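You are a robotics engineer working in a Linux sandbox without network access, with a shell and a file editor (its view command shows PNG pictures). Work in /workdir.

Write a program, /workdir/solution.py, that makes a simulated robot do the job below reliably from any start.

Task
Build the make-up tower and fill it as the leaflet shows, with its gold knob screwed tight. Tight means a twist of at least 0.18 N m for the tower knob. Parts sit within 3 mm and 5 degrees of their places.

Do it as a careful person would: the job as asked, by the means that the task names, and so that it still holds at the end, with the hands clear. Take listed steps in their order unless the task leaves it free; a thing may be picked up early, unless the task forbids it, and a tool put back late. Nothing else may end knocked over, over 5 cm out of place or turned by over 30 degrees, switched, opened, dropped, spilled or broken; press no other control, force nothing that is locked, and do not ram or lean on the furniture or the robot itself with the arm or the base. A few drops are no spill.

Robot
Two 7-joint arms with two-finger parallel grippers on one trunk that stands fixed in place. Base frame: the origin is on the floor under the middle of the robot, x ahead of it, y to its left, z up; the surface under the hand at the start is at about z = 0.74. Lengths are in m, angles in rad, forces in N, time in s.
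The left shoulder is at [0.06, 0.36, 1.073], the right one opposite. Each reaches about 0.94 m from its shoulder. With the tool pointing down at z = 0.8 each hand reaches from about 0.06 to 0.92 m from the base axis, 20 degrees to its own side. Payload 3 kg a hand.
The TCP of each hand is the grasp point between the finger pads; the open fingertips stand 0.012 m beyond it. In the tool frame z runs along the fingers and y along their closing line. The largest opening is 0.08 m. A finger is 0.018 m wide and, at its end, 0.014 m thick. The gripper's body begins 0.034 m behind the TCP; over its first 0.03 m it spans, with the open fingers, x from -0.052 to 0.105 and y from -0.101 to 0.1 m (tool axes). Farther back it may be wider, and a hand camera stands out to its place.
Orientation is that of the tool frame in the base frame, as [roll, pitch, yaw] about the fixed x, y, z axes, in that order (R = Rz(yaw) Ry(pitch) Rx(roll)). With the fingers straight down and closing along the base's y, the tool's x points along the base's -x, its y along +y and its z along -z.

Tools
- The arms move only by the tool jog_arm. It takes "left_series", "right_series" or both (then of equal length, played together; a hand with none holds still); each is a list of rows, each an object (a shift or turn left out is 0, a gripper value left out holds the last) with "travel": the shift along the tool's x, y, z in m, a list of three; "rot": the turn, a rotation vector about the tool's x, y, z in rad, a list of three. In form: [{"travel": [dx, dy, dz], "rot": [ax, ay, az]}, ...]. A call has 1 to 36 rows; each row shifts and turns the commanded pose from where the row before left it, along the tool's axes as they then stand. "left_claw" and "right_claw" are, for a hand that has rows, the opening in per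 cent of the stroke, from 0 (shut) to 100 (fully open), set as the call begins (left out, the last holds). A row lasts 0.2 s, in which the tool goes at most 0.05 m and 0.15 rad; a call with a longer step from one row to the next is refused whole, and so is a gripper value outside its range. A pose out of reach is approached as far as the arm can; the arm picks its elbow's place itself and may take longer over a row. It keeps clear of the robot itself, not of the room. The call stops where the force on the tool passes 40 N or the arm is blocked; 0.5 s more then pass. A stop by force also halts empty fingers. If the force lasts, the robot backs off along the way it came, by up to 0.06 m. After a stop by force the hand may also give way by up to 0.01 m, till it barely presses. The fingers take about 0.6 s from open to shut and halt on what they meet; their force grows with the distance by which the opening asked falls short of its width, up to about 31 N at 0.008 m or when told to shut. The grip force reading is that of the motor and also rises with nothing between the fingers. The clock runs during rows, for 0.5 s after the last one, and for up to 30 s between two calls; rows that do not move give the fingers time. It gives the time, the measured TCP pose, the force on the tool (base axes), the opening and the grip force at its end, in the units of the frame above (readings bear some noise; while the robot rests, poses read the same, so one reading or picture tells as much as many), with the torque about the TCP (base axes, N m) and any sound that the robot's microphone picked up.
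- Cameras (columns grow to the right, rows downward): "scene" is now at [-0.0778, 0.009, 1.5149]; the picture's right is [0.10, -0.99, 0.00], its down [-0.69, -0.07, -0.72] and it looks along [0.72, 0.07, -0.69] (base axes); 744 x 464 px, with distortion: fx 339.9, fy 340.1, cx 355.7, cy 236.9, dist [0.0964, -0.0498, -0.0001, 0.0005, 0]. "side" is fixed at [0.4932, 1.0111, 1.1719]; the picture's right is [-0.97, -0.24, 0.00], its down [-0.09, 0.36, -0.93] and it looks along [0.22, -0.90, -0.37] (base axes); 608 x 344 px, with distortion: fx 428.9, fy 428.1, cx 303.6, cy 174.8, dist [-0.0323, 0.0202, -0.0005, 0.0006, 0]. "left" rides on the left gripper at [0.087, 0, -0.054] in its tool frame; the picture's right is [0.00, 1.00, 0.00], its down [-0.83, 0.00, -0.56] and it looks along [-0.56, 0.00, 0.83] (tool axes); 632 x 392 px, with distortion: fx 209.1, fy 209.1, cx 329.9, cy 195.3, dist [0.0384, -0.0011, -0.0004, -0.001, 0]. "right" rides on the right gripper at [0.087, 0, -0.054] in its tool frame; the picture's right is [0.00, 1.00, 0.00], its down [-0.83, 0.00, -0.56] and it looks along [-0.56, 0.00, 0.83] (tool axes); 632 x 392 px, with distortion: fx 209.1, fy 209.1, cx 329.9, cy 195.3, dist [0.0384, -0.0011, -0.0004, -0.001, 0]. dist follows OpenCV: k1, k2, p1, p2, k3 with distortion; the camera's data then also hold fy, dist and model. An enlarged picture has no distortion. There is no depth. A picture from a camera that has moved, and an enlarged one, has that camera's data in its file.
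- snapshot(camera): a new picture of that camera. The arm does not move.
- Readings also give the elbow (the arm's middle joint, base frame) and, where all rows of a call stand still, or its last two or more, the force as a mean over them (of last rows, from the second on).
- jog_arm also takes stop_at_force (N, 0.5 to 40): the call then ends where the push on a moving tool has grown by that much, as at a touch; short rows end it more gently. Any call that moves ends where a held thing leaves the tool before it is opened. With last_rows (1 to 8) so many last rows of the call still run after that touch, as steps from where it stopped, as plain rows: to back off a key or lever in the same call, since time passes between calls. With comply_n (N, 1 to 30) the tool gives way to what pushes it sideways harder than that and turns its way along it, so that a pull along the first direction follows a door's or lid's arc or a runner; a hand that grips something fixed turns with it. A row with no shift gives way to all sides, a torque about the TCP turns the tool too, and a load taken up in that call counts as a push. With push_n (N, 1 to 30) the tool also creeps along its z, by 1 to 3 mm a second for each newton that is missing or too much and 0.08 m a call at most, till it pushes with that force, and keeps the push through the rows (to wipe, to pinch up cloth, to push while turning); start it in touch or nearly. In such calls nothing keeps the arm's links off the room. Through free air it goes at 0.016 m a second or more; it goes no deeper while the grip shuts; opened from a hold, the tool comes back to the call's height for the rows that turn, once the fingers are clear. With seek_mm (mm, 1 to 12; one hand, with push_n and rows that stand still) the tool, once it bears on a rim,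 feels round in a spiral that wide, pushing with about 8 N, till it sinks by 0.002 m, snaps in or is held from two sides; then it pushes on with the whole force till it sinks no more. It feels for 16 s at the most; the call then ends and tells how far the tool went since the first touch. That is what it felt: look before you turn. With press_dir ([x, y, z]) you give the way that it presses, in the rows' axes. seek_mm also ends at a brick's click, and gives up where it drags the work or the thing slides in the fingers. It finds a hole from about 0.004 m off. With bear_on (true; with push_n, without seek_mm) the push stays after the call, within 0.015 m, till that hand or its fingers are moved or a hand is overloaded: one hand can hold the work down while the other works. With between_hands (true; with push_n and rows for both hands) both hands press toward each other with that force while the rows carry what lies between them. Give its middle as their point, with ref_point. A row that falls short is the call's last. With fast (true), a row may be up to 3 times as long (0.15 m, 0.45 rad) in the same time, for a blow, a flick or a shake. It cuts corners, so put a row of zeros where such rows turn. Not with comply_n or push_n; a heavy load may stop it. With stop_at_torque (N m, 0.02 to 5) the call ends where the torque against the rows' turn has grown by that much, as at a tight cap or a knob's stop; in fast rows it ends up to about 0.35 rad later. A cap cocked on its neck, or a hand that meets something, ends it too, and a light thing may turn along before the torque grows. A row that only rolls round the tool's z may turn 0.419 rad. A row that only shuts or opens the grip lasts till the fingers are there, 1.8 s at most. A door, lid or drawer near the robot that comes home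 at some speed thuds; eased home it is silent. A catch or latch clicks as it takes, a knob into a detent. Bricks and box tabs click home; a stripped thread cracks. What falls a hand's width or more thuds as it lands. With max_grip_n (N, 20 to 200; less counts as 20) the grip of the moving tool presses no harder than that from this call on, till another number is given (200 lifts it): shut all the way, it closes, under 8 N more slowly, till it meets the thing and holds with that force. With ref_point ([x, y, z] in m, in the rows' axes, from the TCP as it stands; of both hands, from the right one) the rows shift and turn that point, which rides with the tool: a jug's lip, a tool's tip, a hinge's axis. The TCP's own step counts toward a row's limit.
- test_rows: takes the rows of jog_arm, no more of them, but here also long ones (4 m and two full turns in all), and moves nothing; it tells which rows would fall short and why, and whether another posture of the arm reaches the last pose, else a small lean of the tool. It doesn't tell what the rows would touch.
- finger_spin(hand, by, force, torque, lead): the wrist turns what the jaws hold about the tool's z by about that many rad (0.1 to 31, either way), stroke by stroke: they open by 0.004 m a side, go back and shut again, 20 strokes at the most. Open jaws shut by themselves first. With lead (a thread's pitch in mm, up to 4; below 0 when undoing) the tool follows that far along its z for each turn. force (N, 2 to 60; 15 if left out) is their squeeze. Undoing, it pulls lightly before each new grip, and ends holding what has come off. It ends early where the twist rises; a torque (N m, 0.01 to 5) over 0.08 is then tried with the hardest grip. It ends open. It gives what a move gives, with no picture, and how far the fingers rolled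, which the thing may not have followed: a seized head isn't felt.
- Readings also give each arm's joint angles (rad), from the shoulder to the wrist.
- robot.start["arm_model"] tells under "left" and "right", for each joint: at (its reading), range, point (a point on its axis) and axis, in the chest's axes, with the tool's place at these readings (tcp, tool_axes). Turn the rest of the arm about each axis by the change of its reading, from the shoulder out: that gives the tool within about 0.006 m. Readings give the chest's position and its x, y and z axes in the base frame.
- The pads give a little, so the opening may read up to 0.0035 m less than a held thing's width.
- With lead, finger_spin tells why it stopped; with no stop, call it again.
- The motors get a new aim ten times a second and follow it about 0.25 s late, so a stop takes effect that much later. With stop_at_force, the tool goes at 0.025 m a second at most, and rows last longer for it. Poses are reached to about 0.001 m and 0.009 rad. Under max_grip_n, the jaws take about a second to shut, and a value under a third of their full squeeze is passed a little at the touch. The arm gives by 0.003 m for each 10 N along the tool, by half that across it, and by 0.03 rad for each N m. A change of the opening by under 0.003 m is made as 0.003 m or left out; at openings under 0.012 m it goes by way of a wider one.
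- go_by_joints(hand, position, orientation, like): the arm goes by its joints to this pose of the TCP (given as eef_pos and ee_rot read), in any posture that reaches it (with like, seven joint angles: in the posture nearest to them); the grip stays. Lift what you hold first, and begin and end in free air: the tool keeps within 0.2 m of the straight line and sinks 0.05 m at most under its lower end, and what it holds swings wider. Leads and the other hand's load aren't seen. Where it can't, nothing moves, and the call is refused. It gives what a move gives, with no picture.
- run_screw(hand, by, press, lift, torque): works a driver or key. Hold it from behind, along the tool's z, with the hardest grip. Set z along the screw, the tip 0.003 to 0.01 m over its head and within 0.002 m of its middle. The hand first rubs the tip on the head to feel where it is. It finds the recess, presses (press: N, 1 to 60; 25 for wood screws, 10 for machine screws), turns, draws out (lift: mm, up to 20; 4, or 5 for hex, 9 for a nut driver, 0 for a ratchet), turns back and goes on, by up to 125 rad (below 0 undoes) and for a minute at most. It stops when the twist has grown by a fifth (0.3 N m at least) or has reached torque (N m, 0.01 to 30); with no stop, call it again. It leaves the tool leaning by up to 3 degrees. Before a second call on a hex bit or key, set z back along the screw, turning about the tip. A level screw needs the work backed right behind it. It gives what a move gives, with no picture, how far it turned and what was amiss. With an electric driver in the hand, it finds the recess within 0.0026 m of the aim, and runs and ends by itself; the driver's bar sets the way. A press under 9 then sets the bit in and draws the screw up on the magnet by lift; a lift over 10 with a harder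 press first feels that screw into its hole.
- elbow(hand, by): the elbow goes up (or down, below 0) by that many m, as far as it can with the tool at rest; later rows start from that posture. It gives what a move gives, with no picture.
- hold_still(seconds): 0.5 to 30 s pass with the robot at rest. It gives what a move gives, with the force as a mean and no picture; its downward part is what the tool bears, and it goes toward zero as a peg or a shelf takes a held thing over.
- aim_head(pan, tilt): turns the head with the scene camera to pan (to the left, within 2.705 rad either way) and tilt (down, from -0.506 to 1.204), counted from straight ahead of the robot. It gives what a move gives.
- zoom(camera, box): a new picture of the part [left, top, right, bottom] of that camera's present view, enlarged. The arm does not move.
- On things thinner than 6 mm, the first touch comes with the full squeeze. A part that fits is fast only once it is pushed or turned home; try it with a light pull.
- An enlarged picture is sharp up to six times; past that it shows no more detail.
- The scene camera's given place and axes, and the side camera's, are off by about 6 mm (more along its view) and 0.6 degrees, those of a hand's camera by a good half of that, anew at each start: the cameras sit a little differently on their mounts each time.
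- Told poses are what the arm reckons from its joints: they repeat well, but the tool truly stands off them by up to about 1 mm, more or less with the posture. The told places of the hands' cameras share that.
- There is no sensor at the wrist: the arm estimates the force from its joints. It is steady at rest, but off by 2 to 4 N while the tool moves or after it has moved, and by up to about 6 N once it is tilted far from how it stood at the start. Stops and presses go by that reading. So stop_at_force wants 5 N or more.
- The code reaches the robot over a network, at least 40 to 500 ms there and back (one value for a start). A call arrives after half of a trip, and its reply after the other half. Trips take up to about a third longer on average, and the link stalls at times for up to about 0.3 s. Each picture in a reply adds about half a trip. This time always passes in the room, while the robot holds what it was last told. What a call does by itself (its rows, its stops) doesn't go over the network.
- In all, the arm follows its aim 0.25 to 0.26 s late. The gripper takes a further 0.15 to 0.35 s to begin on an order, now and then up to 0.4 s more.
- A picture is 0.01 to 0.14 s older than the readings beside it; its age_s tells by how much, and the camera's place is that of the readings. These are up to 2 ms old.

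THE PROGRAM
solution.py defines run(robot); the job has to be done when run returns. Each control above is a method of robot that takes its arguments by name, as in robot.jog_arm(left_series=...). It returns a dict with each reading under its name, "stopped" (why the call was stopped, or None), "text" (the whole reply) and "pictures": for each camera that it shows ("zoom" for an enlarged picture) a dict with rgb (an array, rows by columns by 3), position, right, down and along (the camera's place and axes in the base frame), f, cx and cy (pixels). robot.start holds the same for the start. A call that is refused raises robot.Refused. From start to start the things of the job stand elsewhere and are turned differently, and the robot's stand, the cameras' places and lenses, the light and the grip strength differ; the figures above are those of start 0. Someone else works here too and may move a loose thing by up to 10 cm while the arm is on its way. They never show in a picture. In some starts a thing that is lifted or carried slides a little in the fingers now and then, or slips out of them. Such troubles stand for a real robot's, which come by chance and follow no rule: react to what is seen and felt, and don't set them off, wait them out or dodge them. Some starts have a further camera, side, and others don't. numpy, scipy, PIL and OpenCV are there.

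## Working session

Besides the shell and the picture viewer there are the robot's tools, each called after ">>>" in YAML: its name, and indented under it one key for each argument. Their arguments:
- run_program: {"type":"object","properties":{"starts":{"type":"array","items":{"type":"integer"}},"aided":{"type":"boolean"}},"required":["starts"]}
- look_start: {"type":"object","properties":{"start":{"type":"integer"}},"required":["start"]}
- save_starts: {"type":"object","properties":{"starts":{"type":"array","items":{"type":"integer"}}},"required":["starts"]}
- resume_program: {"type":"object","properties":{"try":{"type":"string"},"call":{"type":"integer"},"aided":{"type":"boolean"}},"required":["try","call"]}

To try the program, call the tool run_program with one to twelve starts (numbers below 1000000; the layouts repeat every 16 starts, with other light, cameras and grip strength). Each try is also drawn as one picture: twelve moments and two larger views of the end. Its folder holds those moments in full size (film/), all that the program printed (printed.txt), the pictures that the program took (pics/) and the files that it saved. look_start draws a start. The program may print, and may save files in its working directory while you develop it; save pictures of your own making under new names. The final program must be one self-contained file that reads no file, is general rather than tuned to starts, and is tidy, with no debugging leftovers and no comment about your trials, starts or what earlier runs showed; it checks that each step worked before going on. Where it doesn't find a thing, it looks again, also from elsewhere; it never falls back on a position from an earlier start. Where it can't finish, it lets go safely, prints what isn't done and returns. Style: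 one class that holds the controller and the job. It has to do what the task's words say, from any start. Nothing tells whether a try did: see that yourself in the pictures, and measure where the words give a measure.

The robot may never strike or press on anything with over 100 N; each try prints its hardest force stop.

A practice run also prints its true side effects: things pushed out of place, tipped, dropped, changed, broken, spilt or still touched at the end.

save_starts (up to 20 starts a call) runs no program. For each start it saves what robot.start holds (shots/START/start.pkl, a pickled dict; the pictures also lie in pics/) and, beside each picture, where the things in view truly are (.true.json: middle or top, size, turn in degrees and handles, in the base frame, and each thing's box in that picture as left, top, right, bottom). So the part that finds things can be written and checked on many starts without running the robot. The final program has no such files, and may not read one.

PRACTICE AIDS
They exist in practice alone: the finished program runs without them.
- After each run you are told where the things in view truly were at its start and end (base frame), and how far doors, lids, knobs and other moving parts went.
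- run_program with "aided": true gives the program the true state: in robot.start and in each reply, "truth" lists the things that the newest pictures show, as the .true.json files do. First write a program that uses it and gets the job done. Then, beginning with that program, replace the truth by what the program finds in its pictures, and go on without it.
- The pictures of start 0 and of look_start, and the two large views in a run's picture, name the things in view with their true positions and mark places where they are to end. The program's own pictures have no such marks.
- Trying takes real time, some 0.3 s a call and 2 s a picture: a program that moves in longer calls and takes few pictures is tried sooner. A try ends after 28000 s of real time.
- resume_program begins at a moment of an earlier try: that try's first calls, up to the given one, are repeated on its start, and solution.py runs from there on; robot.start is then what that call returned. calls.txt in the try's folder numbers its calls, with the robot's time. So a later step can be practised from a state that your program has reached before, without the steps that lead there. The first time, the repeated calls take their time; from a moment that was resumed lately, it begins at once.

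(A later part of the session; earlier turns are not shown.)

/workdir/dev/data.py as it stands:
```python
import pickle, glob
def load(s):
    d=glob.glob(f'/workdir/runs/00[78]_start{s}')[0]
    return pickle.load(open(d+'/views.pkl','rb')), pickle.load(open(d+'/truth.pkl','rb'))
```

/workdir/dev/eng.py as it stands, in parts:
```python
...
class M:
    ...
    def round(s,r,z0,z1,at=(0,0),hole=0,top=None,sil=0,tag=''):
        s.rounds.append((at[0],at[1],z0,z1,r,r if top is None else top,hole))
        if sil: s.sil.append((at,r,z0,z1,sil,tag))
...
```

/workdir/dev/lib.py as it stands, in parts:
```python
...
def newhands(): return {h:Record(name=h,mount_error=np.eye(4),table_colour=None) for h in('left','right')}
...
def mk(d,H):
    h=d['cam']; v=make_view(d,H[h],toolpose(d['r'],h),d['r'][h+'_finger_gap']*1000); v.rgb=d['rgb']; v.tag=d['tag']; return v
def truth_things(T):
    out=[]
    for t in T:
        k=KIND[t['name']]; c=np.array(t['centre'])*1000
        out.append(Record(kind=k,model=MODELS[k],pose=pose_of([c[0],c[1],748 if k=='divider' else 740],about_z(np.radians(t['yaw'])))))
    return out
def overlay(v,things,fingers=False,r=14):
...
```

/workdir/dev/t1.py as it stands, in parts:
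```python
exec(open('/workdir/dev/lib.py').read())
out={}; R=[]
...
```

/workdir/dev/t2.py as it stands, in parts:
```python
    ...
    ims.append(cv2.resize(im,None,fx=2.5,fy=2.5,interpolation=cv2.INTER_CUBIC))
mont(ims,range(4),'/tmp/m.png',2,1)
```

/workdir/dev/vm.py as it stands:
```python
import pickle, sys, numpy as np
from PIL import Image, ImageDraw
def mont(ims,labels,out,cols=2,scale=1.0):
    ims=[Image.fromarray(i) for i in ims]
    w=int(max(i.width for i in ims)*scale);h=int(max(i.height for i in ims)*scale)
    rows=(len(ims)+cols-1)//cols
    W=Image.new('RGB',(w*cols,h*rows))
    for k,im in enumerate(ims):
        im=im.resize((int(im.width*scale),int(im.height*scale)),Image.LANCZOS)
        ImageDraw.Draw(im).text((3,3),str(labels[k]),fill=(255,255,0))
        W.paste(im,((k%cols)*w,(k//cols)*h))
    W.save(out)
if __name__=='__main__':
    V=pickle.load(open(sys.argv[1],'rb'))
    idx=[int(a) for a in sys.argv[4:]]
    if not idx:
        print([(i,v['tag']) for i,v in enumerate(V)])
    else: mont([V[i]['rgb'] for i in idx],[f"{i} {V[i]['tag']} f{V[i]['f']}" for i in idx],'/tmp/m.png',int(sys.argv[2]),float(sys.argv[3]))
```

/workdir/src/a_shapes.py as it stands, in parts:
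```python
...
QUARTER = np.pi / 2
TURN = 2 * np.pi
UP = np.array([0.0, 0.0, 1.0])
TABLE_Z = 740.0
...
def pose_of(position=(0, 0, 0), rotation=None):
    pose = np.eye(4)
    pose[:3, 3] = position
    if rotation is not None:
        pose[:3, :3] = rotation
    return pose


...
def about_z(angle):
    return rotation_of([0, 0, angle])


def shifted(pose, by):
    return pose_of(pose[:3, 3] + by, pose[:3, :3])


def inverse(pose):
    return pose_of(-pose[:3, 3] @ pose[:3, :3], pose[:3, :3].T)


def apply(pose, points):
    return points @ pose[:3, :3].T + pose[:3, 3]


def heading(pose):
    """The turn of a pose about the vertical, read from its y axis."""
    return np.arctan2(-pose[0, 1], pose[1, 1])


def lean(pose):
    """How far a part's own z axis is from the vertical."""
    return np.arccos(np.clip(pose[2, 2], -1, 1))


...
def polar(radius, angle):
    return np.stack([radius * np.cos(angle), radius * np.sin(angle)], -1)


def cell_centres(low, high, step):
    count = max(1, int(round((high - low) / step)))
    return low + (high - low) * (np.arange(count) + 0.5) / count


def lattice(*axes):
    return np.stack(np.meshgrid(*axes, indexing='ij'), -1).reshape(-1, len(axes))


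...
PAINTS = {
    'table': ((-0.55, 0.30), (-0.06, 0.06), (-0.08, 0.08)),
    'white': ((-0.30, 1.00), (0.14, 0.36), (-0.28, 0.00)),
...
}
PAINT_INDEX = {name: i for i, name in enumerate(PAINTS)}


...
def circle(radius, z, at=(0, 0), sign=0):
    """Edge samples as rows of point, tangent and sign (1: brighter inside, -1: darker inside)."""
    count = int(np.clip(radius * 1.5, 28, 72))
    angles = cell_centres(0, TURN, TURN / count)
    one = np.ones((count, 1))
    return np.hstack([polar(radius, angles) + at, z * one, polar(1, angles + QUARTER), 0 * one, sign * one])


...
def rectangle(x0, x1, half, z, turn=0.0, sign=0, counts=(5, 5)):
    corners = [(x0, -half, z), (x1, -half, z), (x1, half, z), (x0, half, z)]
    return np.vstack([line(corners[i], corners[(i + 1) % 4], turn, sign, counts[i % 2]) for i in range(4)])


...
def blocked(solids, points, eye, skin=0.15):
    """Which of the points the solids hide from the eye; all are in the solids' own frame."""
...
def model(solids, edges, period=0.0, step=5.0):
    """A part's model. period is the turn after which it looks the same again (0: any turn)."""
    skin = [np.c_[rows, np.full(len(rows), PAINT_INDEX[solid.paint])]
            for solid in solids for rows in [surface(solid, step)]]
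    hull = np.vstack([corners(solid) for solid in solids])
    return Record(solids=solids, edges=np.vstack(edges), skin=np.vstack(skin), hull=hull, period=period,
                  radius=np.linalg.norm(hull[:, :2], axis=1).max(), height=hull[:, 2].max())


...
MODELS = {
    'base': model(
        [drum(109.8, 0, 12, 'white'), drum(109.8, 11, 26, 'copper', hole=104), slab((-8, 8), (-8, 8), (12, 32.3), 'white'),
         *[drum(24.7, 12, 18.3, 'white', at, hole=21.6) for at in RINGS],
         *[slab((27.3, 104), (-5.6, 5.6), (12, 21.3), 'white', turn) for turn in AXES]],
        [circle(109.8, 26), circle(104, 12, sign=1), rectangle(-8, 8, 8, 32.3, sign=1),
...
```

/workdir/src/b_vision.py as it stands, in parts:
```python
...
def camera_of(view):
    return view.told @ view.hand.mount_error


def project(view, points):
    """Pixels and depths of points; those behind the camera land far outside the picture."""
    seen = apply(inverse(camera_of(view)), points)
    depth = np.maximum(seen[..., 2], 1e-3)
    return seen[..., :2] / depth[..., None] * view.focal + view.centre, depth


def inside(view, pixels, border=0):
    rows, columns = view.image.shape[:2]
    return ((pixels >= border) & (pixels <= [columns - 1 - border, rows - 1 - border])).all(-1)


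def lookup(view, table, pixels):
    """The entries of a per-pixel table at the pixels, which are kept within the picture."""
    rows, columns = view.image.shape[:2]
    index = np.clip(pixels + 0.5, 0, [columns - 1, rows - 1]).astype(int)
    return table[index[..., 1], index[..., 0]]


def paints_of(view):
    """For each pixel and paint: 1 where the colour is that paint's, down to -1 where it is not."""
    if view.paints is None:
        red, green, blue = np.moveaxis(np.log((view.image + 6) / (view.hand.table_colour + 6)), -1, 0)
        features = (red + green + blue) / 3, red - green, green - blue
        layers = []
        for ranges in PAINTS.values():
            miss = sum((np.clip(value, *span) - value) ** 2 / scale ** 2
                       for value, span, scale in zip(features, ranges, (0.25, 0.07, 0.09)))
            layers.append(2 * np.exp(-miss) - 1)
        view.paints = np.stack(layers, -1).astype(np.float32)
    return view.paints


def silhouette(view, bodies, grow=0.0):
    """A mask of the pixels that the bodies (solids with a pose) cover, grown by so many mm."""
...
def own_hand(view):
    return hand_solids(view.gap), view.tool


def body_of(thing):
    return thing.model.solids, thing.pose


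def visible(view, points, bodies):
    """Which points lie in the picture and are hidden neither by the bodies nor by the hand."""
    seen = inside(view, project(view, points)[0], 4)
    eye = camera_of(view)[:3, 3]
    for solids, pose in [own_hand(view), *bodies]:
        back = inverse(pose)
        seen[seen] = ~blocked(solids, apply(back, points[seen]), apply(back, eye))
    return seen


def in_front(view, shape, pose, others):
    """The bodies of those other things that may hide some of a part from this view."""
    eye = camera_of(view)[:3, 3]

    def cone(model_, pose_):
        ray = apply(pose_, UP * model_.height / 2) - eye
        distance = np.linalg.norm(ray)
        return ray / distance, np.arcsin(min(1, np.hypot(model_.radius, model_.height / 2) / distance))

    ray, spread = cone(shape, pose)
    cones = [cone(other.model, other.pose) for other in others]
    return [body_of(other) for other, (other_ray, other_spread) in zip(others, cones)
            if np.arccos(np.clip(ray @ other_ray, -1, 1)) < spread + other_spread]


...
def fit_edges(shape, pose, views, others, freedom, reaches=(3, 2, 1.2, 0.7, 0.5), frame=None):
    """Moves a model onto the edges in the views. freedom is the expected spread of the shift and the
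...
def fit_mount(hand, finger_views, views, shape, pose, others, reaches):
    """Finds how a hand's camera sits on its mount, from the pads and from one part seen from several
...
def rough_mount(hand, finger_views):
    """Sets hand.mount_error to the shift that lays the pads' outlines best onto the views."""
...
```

```bash
cd /workdir; cat >> src/b_vision.py <<'E'


# ------------------------------------------------------------------ finding parts by their colours

def table_colour(views):
    """The colour that most of the work area has in these views."""
    spots = lattice(np.arange(560, 950, 10.0), np.arange(-500, 500, 10.0), [TABLE_Z])
    return np.median(np.vstack([lookup(view, view.image, project(view, spots[visible(view, spots, [])])[0])
                                for view in views]), axis=0)


def skin_samples(view, shape, pose, others=()):
    """The visible points of a part's surface, their paints and the area that each shows to the view."""
    points, normals = apply(pose, shape.skin[:, :3]), shape.skin[:, 3:6] @ pose[:3, :3].T
    rays = camera_of(view)[:3, 3] - points
    areas = shape.skin[:, 6] * (normals * rays).sum(1) / np.linalg.norm(rays, axis=1)
    seen = areas > 0.2 * shape.skin[:, 6]
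    bodies = [(shape.solids, pose), *in_front(view, shape, pose, others)]
    seen[seen] = unhidden(view, (points + 0.3 * normals)[seen], bodies)
    return points[seen], shape.skin[seen, 7].astype(int), areas[seen]
E
python3 - <<'E'
s=open('/workdir/src/b_vision.py').read()
a=s.index('def visible'); b=s.index('def in_front')
s=s[:a]+'''def unhidden(view, points, bodies):
    """Which points none of the bodies hides from the view."""
    seen, eye = np.ones(len(points), bool), camera_of(view)[:3, 3]
    for solids, pose in bodies:
        back = inverse(pose)
        seen[seen] = ~blocked(solids, apply(back, points[seen]), apply(back, eye))
    return seen


def visible(view, points, bodies):
    """Which points lie in the picture and are hidden neither by the bodies nor by the hand."""
    seen = inside(view, project(view, points)[0], 4)
    seen[seen] = unhidden(view, points[seen], [own_hand(view), *bodies])
    return seen


'''+s[b:]
open('/workdir/src/b_vision.py','w').write(s)
E
cat >> dev/lib.py <<'E'
def setup(s,tags=('survey',)):
    V,T=load(s); H=newhands(); M=pickle.load(open('/workdir/dev/mounts.pkl','rb'))[s]; views=[]
    for h in H:
        H[h].mount_error=M[h][0]; vs=[mk(d,H) for d in V if d['cam']==h]
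        for v in vs: v.told=shifted(v.told,-M[h][1]); v.tool=shifted(v.tool,-M[h][1])
        H[h].table_colour=table_colour([v for v in vs if v.tag=='survey']); views+=[v for v in vs if v.tag in tags]
    return H,views,truth_things(T)
E
cat > dev/t3.py <<'E'
exec(open('/workdir/dev/lib.py').read())
import matplotlib; matplotlib.use('Agg'); import matplotlib.pyplot as plt
S={k:[] for k in PAINTS}; names=list(PAINTS)
for s in range(16,32):
    H,views,th=setup(s,('survey','base'))
    print(s,[H[h].table_colour.round() for h in H],end='; ')
    for v in views:
        r,g,b=np.moveaxis(np.log((v.image+6)/(v.hand.table_colour+6)),-1,0); F=np.stack([(r+g+b)/3,r-g,g-b],-1)
        for t in th:
            P,m,a=skin_samples(v,t.model,t.pose,[o for o in th if o is not t]); ok=visible(v,P,[]) if len(P) else []
            if not len(P): continue
            f=lookup(v,F,project(v,P[ok])[0])
            for k in set(m[ok]): S[names[k]].append(f[m[ok]==k])
        P=lattice(np.arange(580,940,15.),np.arange(-550,650,15.),[740.]); P=P[visible(v,P,[body_of(t) for t in th])]
        S['table'].append(lookup(v,F,project(v,P)[0]))
fig,ax=plt.subplots(4,4,figsize=(18,14)); ax=ax.ravel(); i=0
for k,L in S.items():
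    if not L: continue
    X=np.vstack(L)
    for (p,q,rp,rq) in((1,2,(-.3,1.3),(-.6,1.2)),(1,0,(-.3,1.3),(-2.2,1.2))):
        ax[i].hist2d(X[:,p],X[:,q],80,range=[rp,rq],norm=matplotlib.colors.PowerNorm(0.4)); ax[i].set_title(k+(' a-b' if q else ' a-L'))
        (x0,x1),(y0,y1)=PAINTS[k][p],PAINTS[k][q]; ax[i].plot([x0,x1,x1,x0,x0],[y0,y0,y1,y1,y0],'r',lw=.8); i+=1
plt.tight_layout(); plt.savefig('/tmp/m.png',dpi=80)
E
python3 dev/t3.py
```

```text
Traceback (most recent call last):
  File "/workdir/dev/t3.py", line 2, in <module>
    import matplotlib; matplotlib.use('Agg'); import matplotlib.pyplot as plt
    ^^^^^^^^^^^^^^^^^
ModuleNotFoundError: No module named 'matplotlib'
```

View /tmp/m.png

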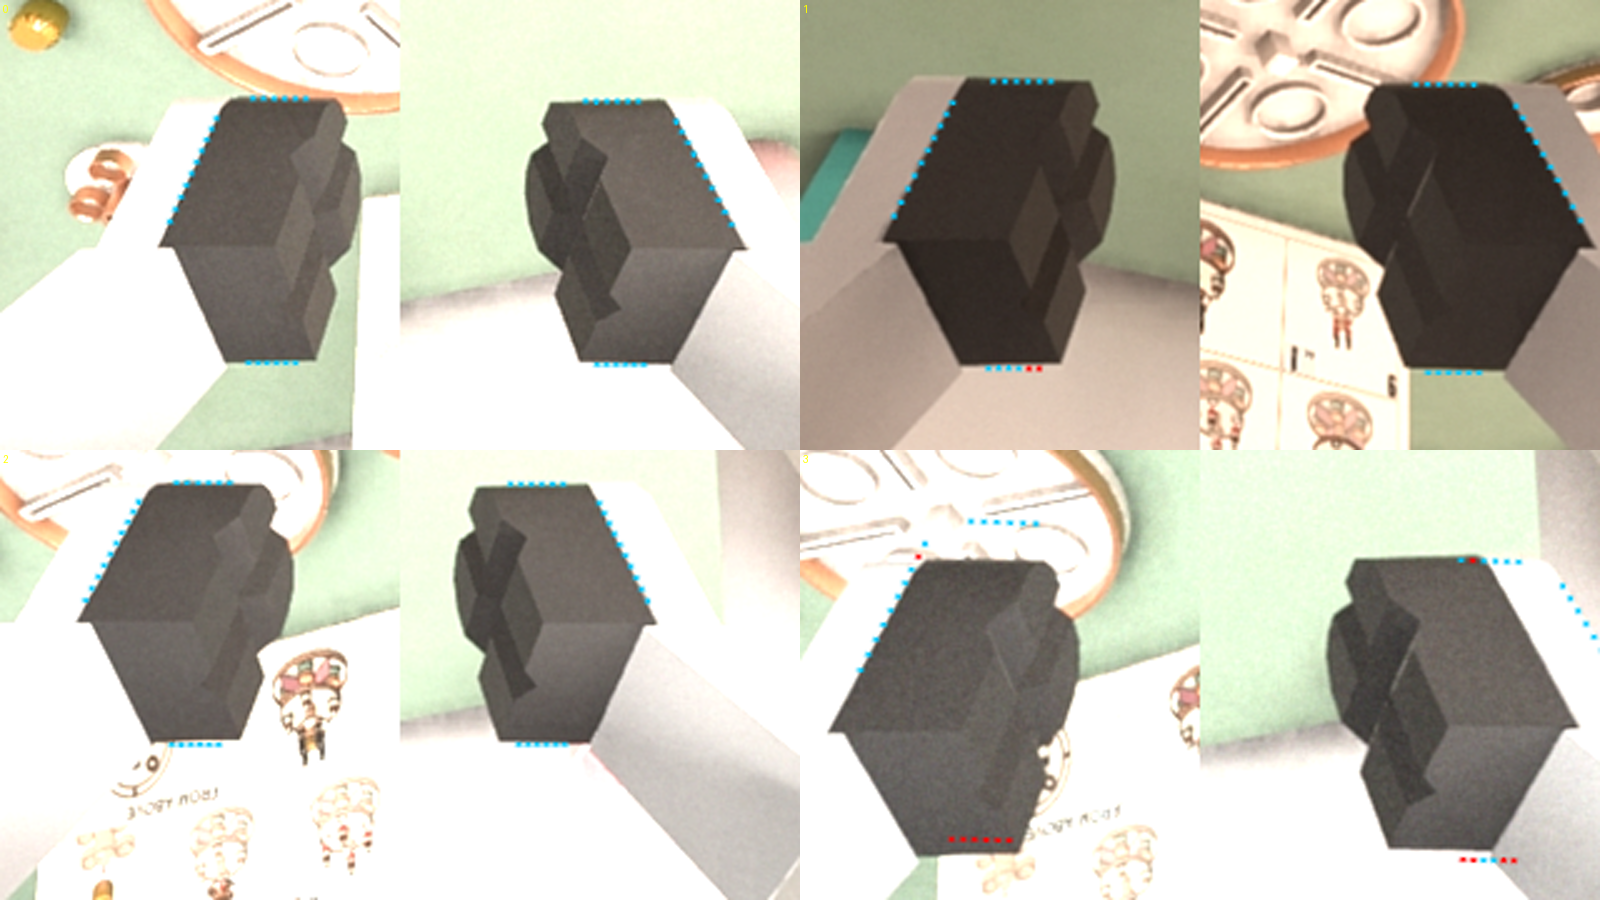

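```bash
cd /workdir; python3 - <<'E'
s=open('dev/t3.py').read()
s=s.replace("import matplotlib; matplotlib.use('Agg'); import matplotlib.pyplot as plt\n","")
s=s[:s.index('fig,ax')]+'''pickle.dump(S,open('/tmp/col.pkl','wb'))
'''
open('dev/t3.py','w').write(s)
open('dev/t3b.py','w').write('''exec(open('/workdir/dev/lib.py').read())
S=pickle.load(open('/tmp/col.pkl','rb')); ims=[]; lab=[]
for k,L in S.items():
    if not L: continue
    X=np.vstack(L); print(k,len(X),np.percentile(X,[10,50,90],axis=0).T.round(2).tolist())
    for (p,q,rp,rq) in((1,2,(-.3,1.3),(-.6,1.0)),(1,0,(-.3,1.3),(-2.2,1.0))):
        h=np.histogram2d(X[:,q],X[:,p],80,range=[rq,rp])[0]; im=cv2.applyColorMap((255*(h/h.max())**.4).astype(np.uint8),cv2.COLORMAP_VIRIDIS)[::-1,:,::-1]
        im=cv2.resize(im,(320,320),interpolation=cv2.INTER_NEAREST); f=lambda x,y:(int((x-rp[0])/(rp[1]-rp[0])*320),int(320-(y-rq[0])/(rq[1]-rq[0])*320))
        (x0,x1),(y0,y1)=PAINTS[k][p],PAINTS[k][q]; cv2.rectangle(im,f(x0,y0),f(x1,y1),(255,0,0)); cv2.drawMarker(im,f(0,0),(255,255,255),markerSize=8); ims.append(im); lab.append(k+(' a-b' if q else ' a-L'))
mont(ims,lab,'/tmp/m.png',4,1)
''')
E
python3 dev/t3.py; python3 dev/t3b.py
```

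```text
16 [array([136., 149., 120.], dtype=float32), array([131., 134., 104.], dtype=float32)]; 17 [array([150., 158., 136.], dtype=float32), array([152., 162., 141.], dtype=float32)]; 18 [array([147., 157., 133.], dtype=float32), array([159., 167., 143.], dtype=float32)]; 19 [array([142., 148., 121.], dtype=float32), array([131., 139., 113.], dtype=float32)]; 20 [array([146., 162., 134.], dtype=float32), array([140., 144., 115.], dtype=float32)]; 21 [array([142., 146., 122.], dtype=float32), array([134., 138., 112.], dtype=float32)]; 22 [array([126., 134., 114.], dtype=float32), array([122., 132., 111.], dtype=float32)]; 23 [array([141., 145., 117.], dtype=float32), array([142., 148., 120.], dtype=float32)]; 24 [array([128., 133., 111.], dtype=float32), array([128., 126., 101.], dtype=float32)]; 25 [array([148., 156., 130.], dtype=float32), array([145., 148., 121.], dtype=float32)]; 26 [array([145., 154., 132.], dtype=float32), array([128., 133., 111.], dtype=float32)]; 27 [array([133., 141., 118.], dtype=float32), array([125., 138., 118.], dtype=float32)]; 28 [array([156., 165., 139.], dtype=float32), array([135., 143., 121.], dtype=float32)]; 29 [array([135., 137., 114.], dtype=float32), array([133., 134., 109.], dtype=float32)]; 30 [array([118., 130., 112.], dtype=float32), array([130., 132., 110.], dtype=float32)]; 31 [array([133., 142., 124.], dtype=float32), array([157., 161., 135.], dtype=float32)]; table 108634 [[-0.23, -0.02, 0.14], [-0.04, -0.03, 0.0], [-0.02, 0.0, 0.02]]
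white 54578 [[-0.31, 0.19, 0.46], [0.09, 0.13, 0.16], [-0.1, -0.08, -0.04]]
copper 38937 [[-0.49, -0.12, 0.11], [0.18, 0.33, 0.42], [0.01, 0.1, 0.21]]
mint 9014 [[-0.66, -0.3, -0.03], [-0.15, -0.11, -0.04], [-0.01, 0.01, 0.03]]
brown 4381 [[-0.88, -0.47, -0.1], [0.08, 0.28, 0.54], [-0.01, 0.09, 0.24]]
black 11914 [[-1.43, -1.0, -0.41], [-0.03, 0.04, 0.15], [-0.13, -0.01, 0.11]]
gold 795 [[-0.75, -0.52, -0.22], [0.06, 0.16, 0.21], [0.09, 0.28, 0.42]]
pink 8228 [[-0.6, -0.25, 0.27], [0.3, 0.43, 0.58], [-0.17, -0.13, 0.05]]
```

View /tmp/m.png

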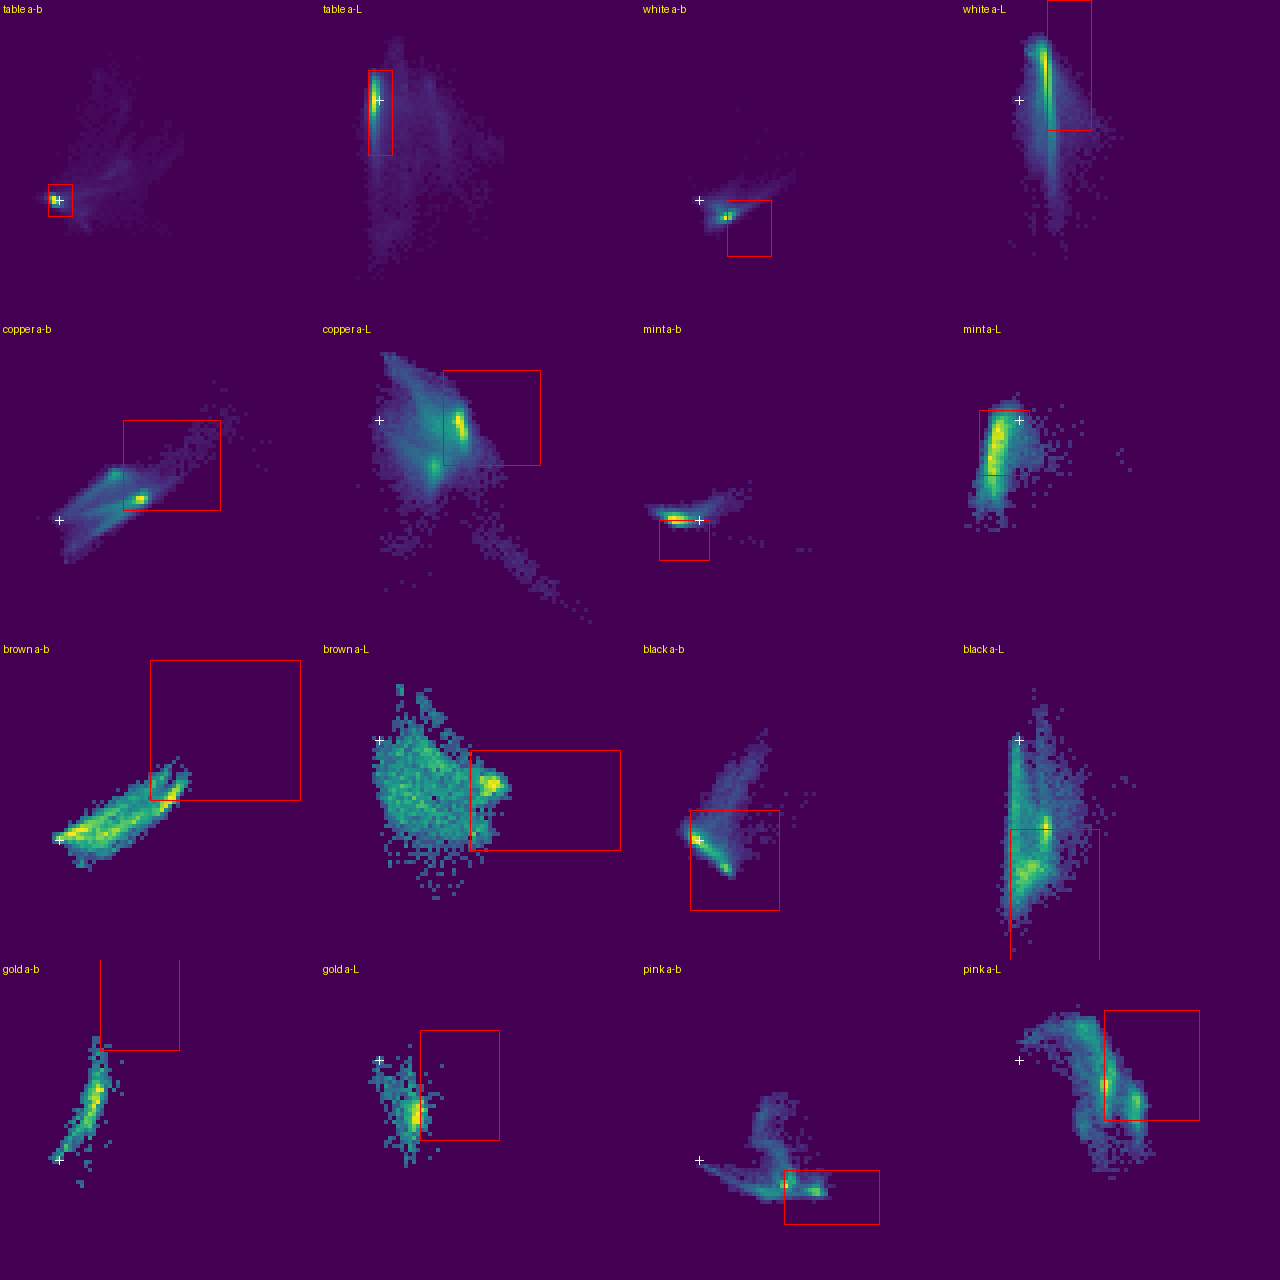

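```bash
cd /workdir; python3 - <<'E'
s=open('src/a_shapes.py').read()
a=s.index("    'table': (("); b=s.index("}\nPAINT_INDEX")
s=s[:a]+'''    'table': ((-0.60, 0.30), (-0.03, 0.03), (-0.03, 0.03)),
    'white': ((-0.60, 0.80), (0.11, 0.22), (-0.12, -0.03)),
    'copper': ((-0.65, 0.35), (0.25, 0.52), (0.05, 0.27)),
    'mint': ((-0.80, 0.10), (-0.16, -0.05), (-0.03, 0.04)),
    'brown': ((-1.00, -0.20), (0.30, 0.70), (0.06, 0.32)),
    'black': ((-2.50, -0.85), (0.00, 0.25), (-0.20, 0.10)),
    'gold': ((-0.90, 0.40), (0.15, 0.45), (0.30, 1.20)),
    'pink': ((-0.70, 0.45), (0.33, 0.68), (-0.20, -0.08)),
    'wood': ((-0.80, 0.30), (0.22, 0.38), (0.10, 0.30)),
'''+s[b:]
s=s.replace("period=period,\n","period=period,\n                  paints=sorted({PAINT_INDEX[solid.paint] for solid in solids}),\n")
open('src/a_shapes.py','w').write(s)
s=open('src/b_vision.py').read()
s=s.replace("(0.25, 0.07, 0.09)","(0.2, 0.05, 0.05)")
a=s.index('def table_colour'); b=s.index('def skin_samples')
s=s[:a]+'''def table_colour(views):
    """The colour that most of the work area has in these views."""
    spots = lattice(np.arange(560, 950, 10.0), np.arange(-500, 500, 10.0), [TABLE_Z])
    colours = np.vstack([lookup(view, view.image, project(view, spots[visible(view, spots, [])])[0]) for view in views])
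    tints = np.diff(np.log(colours + 6), axis=1)
    common = np.median(tints, axis=0)
    for width in (0.08, 0.05, 0.03):
        alike = np.linalg.norm(tints - common, axis=1) < width
        common = tints[alike].mean(0)
    return colours[alike].mean(0)


'''+s[b:]
s+='''

def explained(view, things):
    """The pixels that the hand covers or that show one of the things in its own colours."""
    mask = silhouette(view, [own_hand(view)], 1)
    for thing in things:
        covered = silhouette(view, [body_of(thing)], 1.5)
        colours = paints_of(view)[covered]
        foreign = np.delete(colours, [PAINT_INDEX['table'], *thing.model.paints], axis=1).max(1)
        mask[covered] |= foreign < np.maximum(0.3, colours[:, thing.model.paints].max(1) + 0.3)
    return mask


def colour_scores(shape, pose, shifts, views, masks):
    """How well a part's colours, and those of the table round it, match at each shift of the pose.
    Masked pixels tell nothing either way."""
    middle = shifts.mean(0)
    pose, shifts = shifted(pose, middle), shifts - middle
    outward = np.c_[polar(1, cell_centres(0, TURN, TURN / 20)), np.zeros(20)]
    hull = apply(pose, shape.hull)
    halo = hull[(hull @ outward.T).argmax(0)] + 7 * outward
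    halo[:, 2] = TABLE_Z
    total, evidence = np.zeros(len(shifts)), np.full(len(shifts), 0.3)
    for view, mask in zip(views, masks):
        points, paints, areas = skin_samples(view, shape, pose)
        if not len(points):
            continue
        weights = areas / np.sqrt(np.bincount(paints, areas)[paints])
        weights /= weights.sum()
        ring = halo[unhidden(view, halo, [(shape.solids, pose)]) & (hull[:, 2].min() < TABLE_Z + 3)]
        points, paints = np.vstack([points, ring]), np.r_[paints, np.full(len(ring), PAINT_INDEX['table'])]
        weights = np.r_[weights, np.full(len(ring), 0.02)]
        pixels = project(view, points + shifts[:, None])[0]
        telling = weights / weights.sum() * (inside(view, pixels) & ~lookup(view, mask, pixels))
        total += (telling * lookup(view, paints_of(view), pixels, paints)).sum(1)
        evidence += telling.sum(1)
    return total / evidence


def likely_places(shape, stances, area, views, masks):
    """Poses where a part may be, the likeliest first. stances are its poses at the origin."""
    step = 8.0 if shape.radius > 60 else 4.0
    spots = lattice(*[np.arange(low, high, step) for low, high in area], [0.0])
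    found = []
    for stance in stances:
        votes, centre = np.zeros(len(spots)), apply(stance, shape.centre)
        for view, mask in zip(views, masks):
            pixels = project(view, spots + centre)[0]
            votes += lookup(view, paints_of(view), pixels)[:, shape.paints].max(1) * (inside(view, pixels) & ~lookup(view, mask, pixels))
        seeds = spots[votes > 0.3]
        blocks = np.unique(seeds // 100, axis=0, return_inverse=True)[1].ravel()
        for block in np.unique(blocks):
            shifts = seeds[blocks == block]
            scores = colour_scores(shape, stance, shifts, views, masks)
            found += [(score, shifted(stance, shift)) for score, shift in zip(scores, shifts) if score > 0.1]
    best = []
    for score, pose in sorted(found, key=lambda entry: -entry[0]):
        if len(best) < 12 and all(np.linalg.norm(apply(pose, shape.centre) - apply(other, shape.centre)) > 16 for _, other in best):
            best.append((score, pose))
    return best


ON_TABLE = (6, 6, 0.2, 0.001, 0.001, 0.15)


def fit_any_turn(shape, pose, views, others):
    """Fits a part whose turn about the vertical is not known yet."""
    keyed = shape.period == QUARTER and lean(pose) < 0.1
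    turns = cell_centres(0, QUARTER, min(0.3, 12 / shape.radius)) if keyed else [0]
    fits = [fit_edges(shape, pose @ pose_of(rotation=about_z(turn)), views, others, ON_TABLE, (8, 2, 1.2)) for turn in turns]
    return fit_edges(shape, max(fits, key=lambda fit: fit.support).pose, views, others, ON_TABLE)
'''
s=s.replace('''def lookup(view, table, pixels):''','''def lookup(view, table, pixels, layers=Ellipsis):''').replace("return table[index[..., 1], index[..., 0]]","return table[index[..., 1], index[..., 0], layers]")
open('src/b_vision.py','w').write(s)
s=open('src/a_shapes.py').read()
s=s.replace("height=hull[:, 2].max())","height=hull[:, 2].max(),\n                  centre=UP * np.average(np.vstack(skin)[:, 2], weights=np.vstack(skin)[:, 6]))")
open('src/a_shapes.py','w').write(s)
E
cat > dev/t4.py <<'E'
exec(open('/workdir/dev/lib.py').read())
COUNTS={'base':1,'large tier':1,'small tier':1,'divider':4,'rack':1,'column':1,'pot':4,'lipstick':4,'bottle':4,'knob':1}
def stances(k):
    turns={'divider':12,'rack':12,'small tier':4}.get(k,1)
    return [pose_of((0,0,748 if k=='divider' else 740),about_z(MODELS[k].period*i/turns)) for i in range(turns)]
ims=[]; ALL={}
for s in map(int,sys.argv[1:]):
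    H,views,th=setup(s); things=[]; t0=time.time(); line_=[]
    for k,n in COUNTS.items():
        shape=MODELS[k]; masks=[explained(v,things) for v in views]
        C=likely_places(shape,stances(k),((500,1020),(-700,760)),views,masks); txt=[]
        for i,(sc,p) in enumerate(C[:n+1]):
            f=fit_any_turn(shape,p,views,things); sc2=colour_scores(shape,f.pose,np.zeros((1,3)),views,masks)[0]
            d=min([np.linalg.norm((t.pose-f.pose)[:3,3]) for t in th if t.kind==k]+[99])
            txt.append(f"{'|' if i==n else ''}{sc2*100:.0f}/{f.support*100:.0f}"+(f"!{d:.0f}" if 2<d<30 and i<n else ''))
            if i<n: things.append(Record(kind=k,model=shape,pose=f.pose)); masks=[explained(v,things) for v in views]
        line_.append(k[:3]+' '+' '.join(txt))
    miss=[t.kind for t in th if min([np.linalg.norm((t.pose-o.pose)[:3,3]) for o in things if o.kind==t.kind]+[99])>4]
    print(s,round(time.time()-t0),'; '.join(line_),miss); ALL[s]=[(t.kind,t.pose) for t in things]
    ims+=[overlay(views[i],things,r=10) for i in (2,4)]
    pickle.dump(ALL[s],open(f'/tmp/things{s}.pkl','wb'))
mont(ims[:4],range(9),'/tmp/m.png',2,1.3)
E
python3 dev/t4.py 16 17 18 19
```

```text
16 19 bas 85/72 |74/72; lar 77/73 |64/77; sma 57/80; div 75/91!3 59/91!2 61/81 53/95 |-53/84; rac 55/59 |7/52; col 67/80!2 |-50/52; pot 84/74 84/67 85/74 76/85 |20/47; lip 55/57 53/65 48/66 35/80; bot 64/72 59/66 60/63 16/38 |61/73; kno 77/67 |32/62 ['bottle']
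17 19 bas 82/84!2 |58/46; lar 75/83!2 |49/49; sma 67/78!4; div 67/89 71/91!2 68/93 -50/53!12 |38/91; rac 52/48 |29/50; col 79/93!3 |-9/51; pot 85/79 83/84 80/83!2 75/85!2 |45/51; lip 59/73!2 60/77 47/83!3 40/87; bot 66/81 63/80!2 66/81!2 63/83 |-11/34; kno 73/81 ['divider']
18 19 bas 87/88 |45/40; lar 79/85 |42/41; sma 74/87!2; div 65/90 42/57!20 15/87 7/98 |45/97; rac 47/61 |8/56; col 74/94 |-6/50; pot 82/86 85/85 82/82 79/81 |18/61; lip 65/82 54/84 47/89 43/82!2 |7/48; bot 67/87 66/87 64/87 39/31 |70/88; kno 85/87 |65/86 ['divider']
19 21 bas 85/77 |65/37; lar 73/77 |44/48; sma 61/74 |-3/5; div 64/70!3 57/83!2 48/57!3 -19/28!8 |12/47; rac 42/59 |11/51; col 64/91 |21/40; pot 82/80!2 82/76!2 82/81 76/79!2 |32/0; lip 56/80 56/79 46/81!2 22/72; bot 70/85 65/86 66/87 68/86 |21/47; kno 78/88 |54/89 ['divider']
```

View /tmp/m.png

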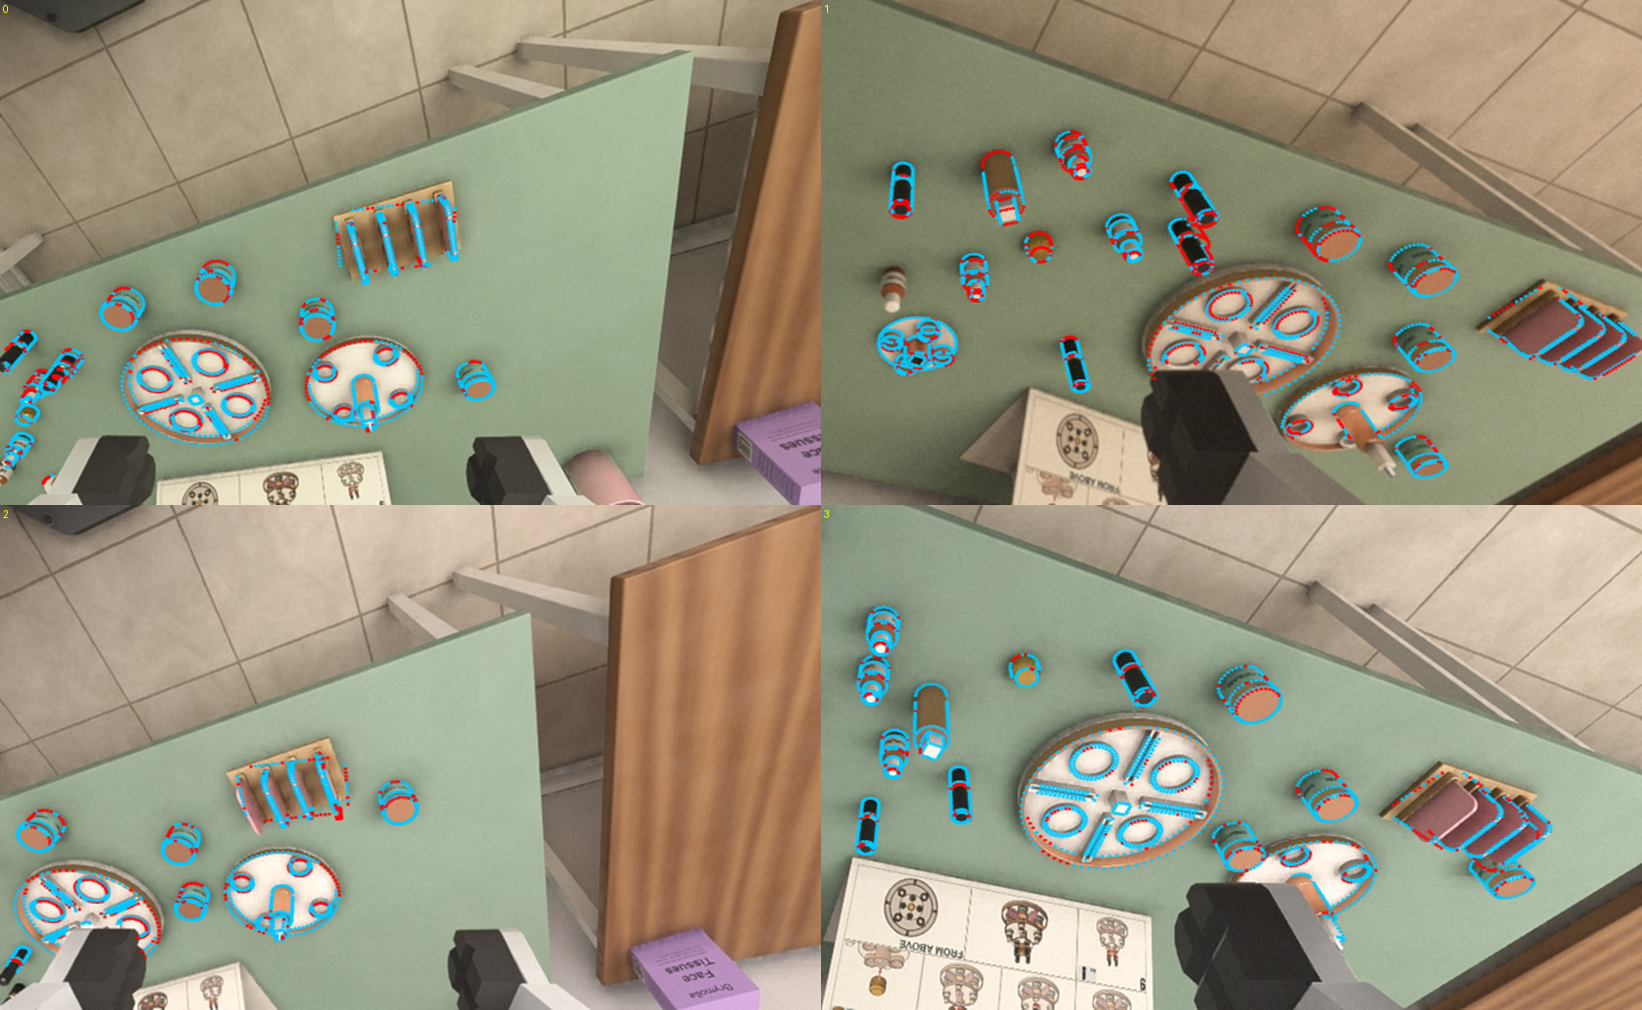

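```bash
cd /workdir; cat > dev/t5.py <<'E'
exec(open('/workdir/dev/lib.py').read())
from scipy.optimize import minimize
V=pickle.load(open('runs/005_start0/views.pkl','rb')); H=newhands(); th=truth_things(load(16)[1])
for h,idx,B in(('left',(86,88,90),(3,11,19,27)),('right',(98,100,102),())):
    F=[mk(V[i],H) for i in idx]; rough_mount(H[h],F); fit_mount(H[h],F,[],th[0].model,th[0].pose,[],(2,1,.5))
    r=fit_mount(H[h],F,[mk(V[i],H) for i in B],th[0].model,th[0].pose,[],(10,6,3,2,1.2,.7,.5,.5)); print(h,r.support,r.pose[:3,3],H[h].mount_error[:3,3])
def ortho(v,pose,z,half,s=5):
    g=lattice(np.arange(-half[0],half[0],1/s),np.arange(-half[1],half[1],1/s),[z]); uv=project(v,apply(pose,g))[0].reshape(int(2*half[0]*s),-1,2).astype(np.float32)
    im=cv2.remap(v.rgb,uv,None,cv2.INTER_CUBIC)
    for a in range(-100,101,10):
        for b in range(-100,101,10): cv2.circle(im,(int((b+half[1])*s),int((a+half[0])*s)),2 if a%50 or b%50 else 3,(0,0,255) if a or b else (255,0,0),-1)
    return im
D=[t for t in th if t.kind=='divider']; views=[mk(V[i],H) for i in range(51,59)]
P=[fit_edges(t.model,t.pose,views,[o for o in D if o is not t],(3,3,.5,.001,.03,.05)) for t in D]
for p in P: print(p.pose[:3,3],heading(p.pose),p.support)
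c=pose_of(np.r_[np.mean([p.pose[:2,3] for p in P],0),740],P[0].pose[:3,:3])
ims=[ortho(views[i],c,8,(60,85)) for i in (0,4)]+[ortho(views[4],c,17,(60,85))]
kn=[mk(V[i],H) for i in range(76,81)]
print([ (v.told[:3,3].round(), v.focal) for v in kn])
pickle.dump(({h:H[h].mount_error for h in H}),open('/tmp/m0.pkl','wb'))
mont(ims+[cv2.resize(kn[3].rgb,None,fx=1.35,fy=1.35)],range(9),'/tmp/m.png',2,1)
E
python3 dev/t5.py
```

```text
left 0.915625 [778.743 111.28  739.966] [ 1.899 -2.621 -7.048]
right 1.0 [778. 111. 740.] [-2.198 -0.901 -1.211]
[633.648 514.28  746.933] -0.0341441106840021 0.9645669291338582
[632.274 478.83  746.793] -0.032761067028054786 0.95
[631.121 443.509 747.049] -0.03239967425649196 0.9490196078431372
[630.007 408.173 747.094] -0.030920921086406965 0.884313725490196
[(array([ 677., -192.,  893.]), 520.9), (array([729., -94., 884.]), 850.3), (array([ 649., -180.,  882.]), 864.6), (array([ 729., -266.,  883.]), 848.2), (array([ 821., -192.,  883.]), 830.4)]
```

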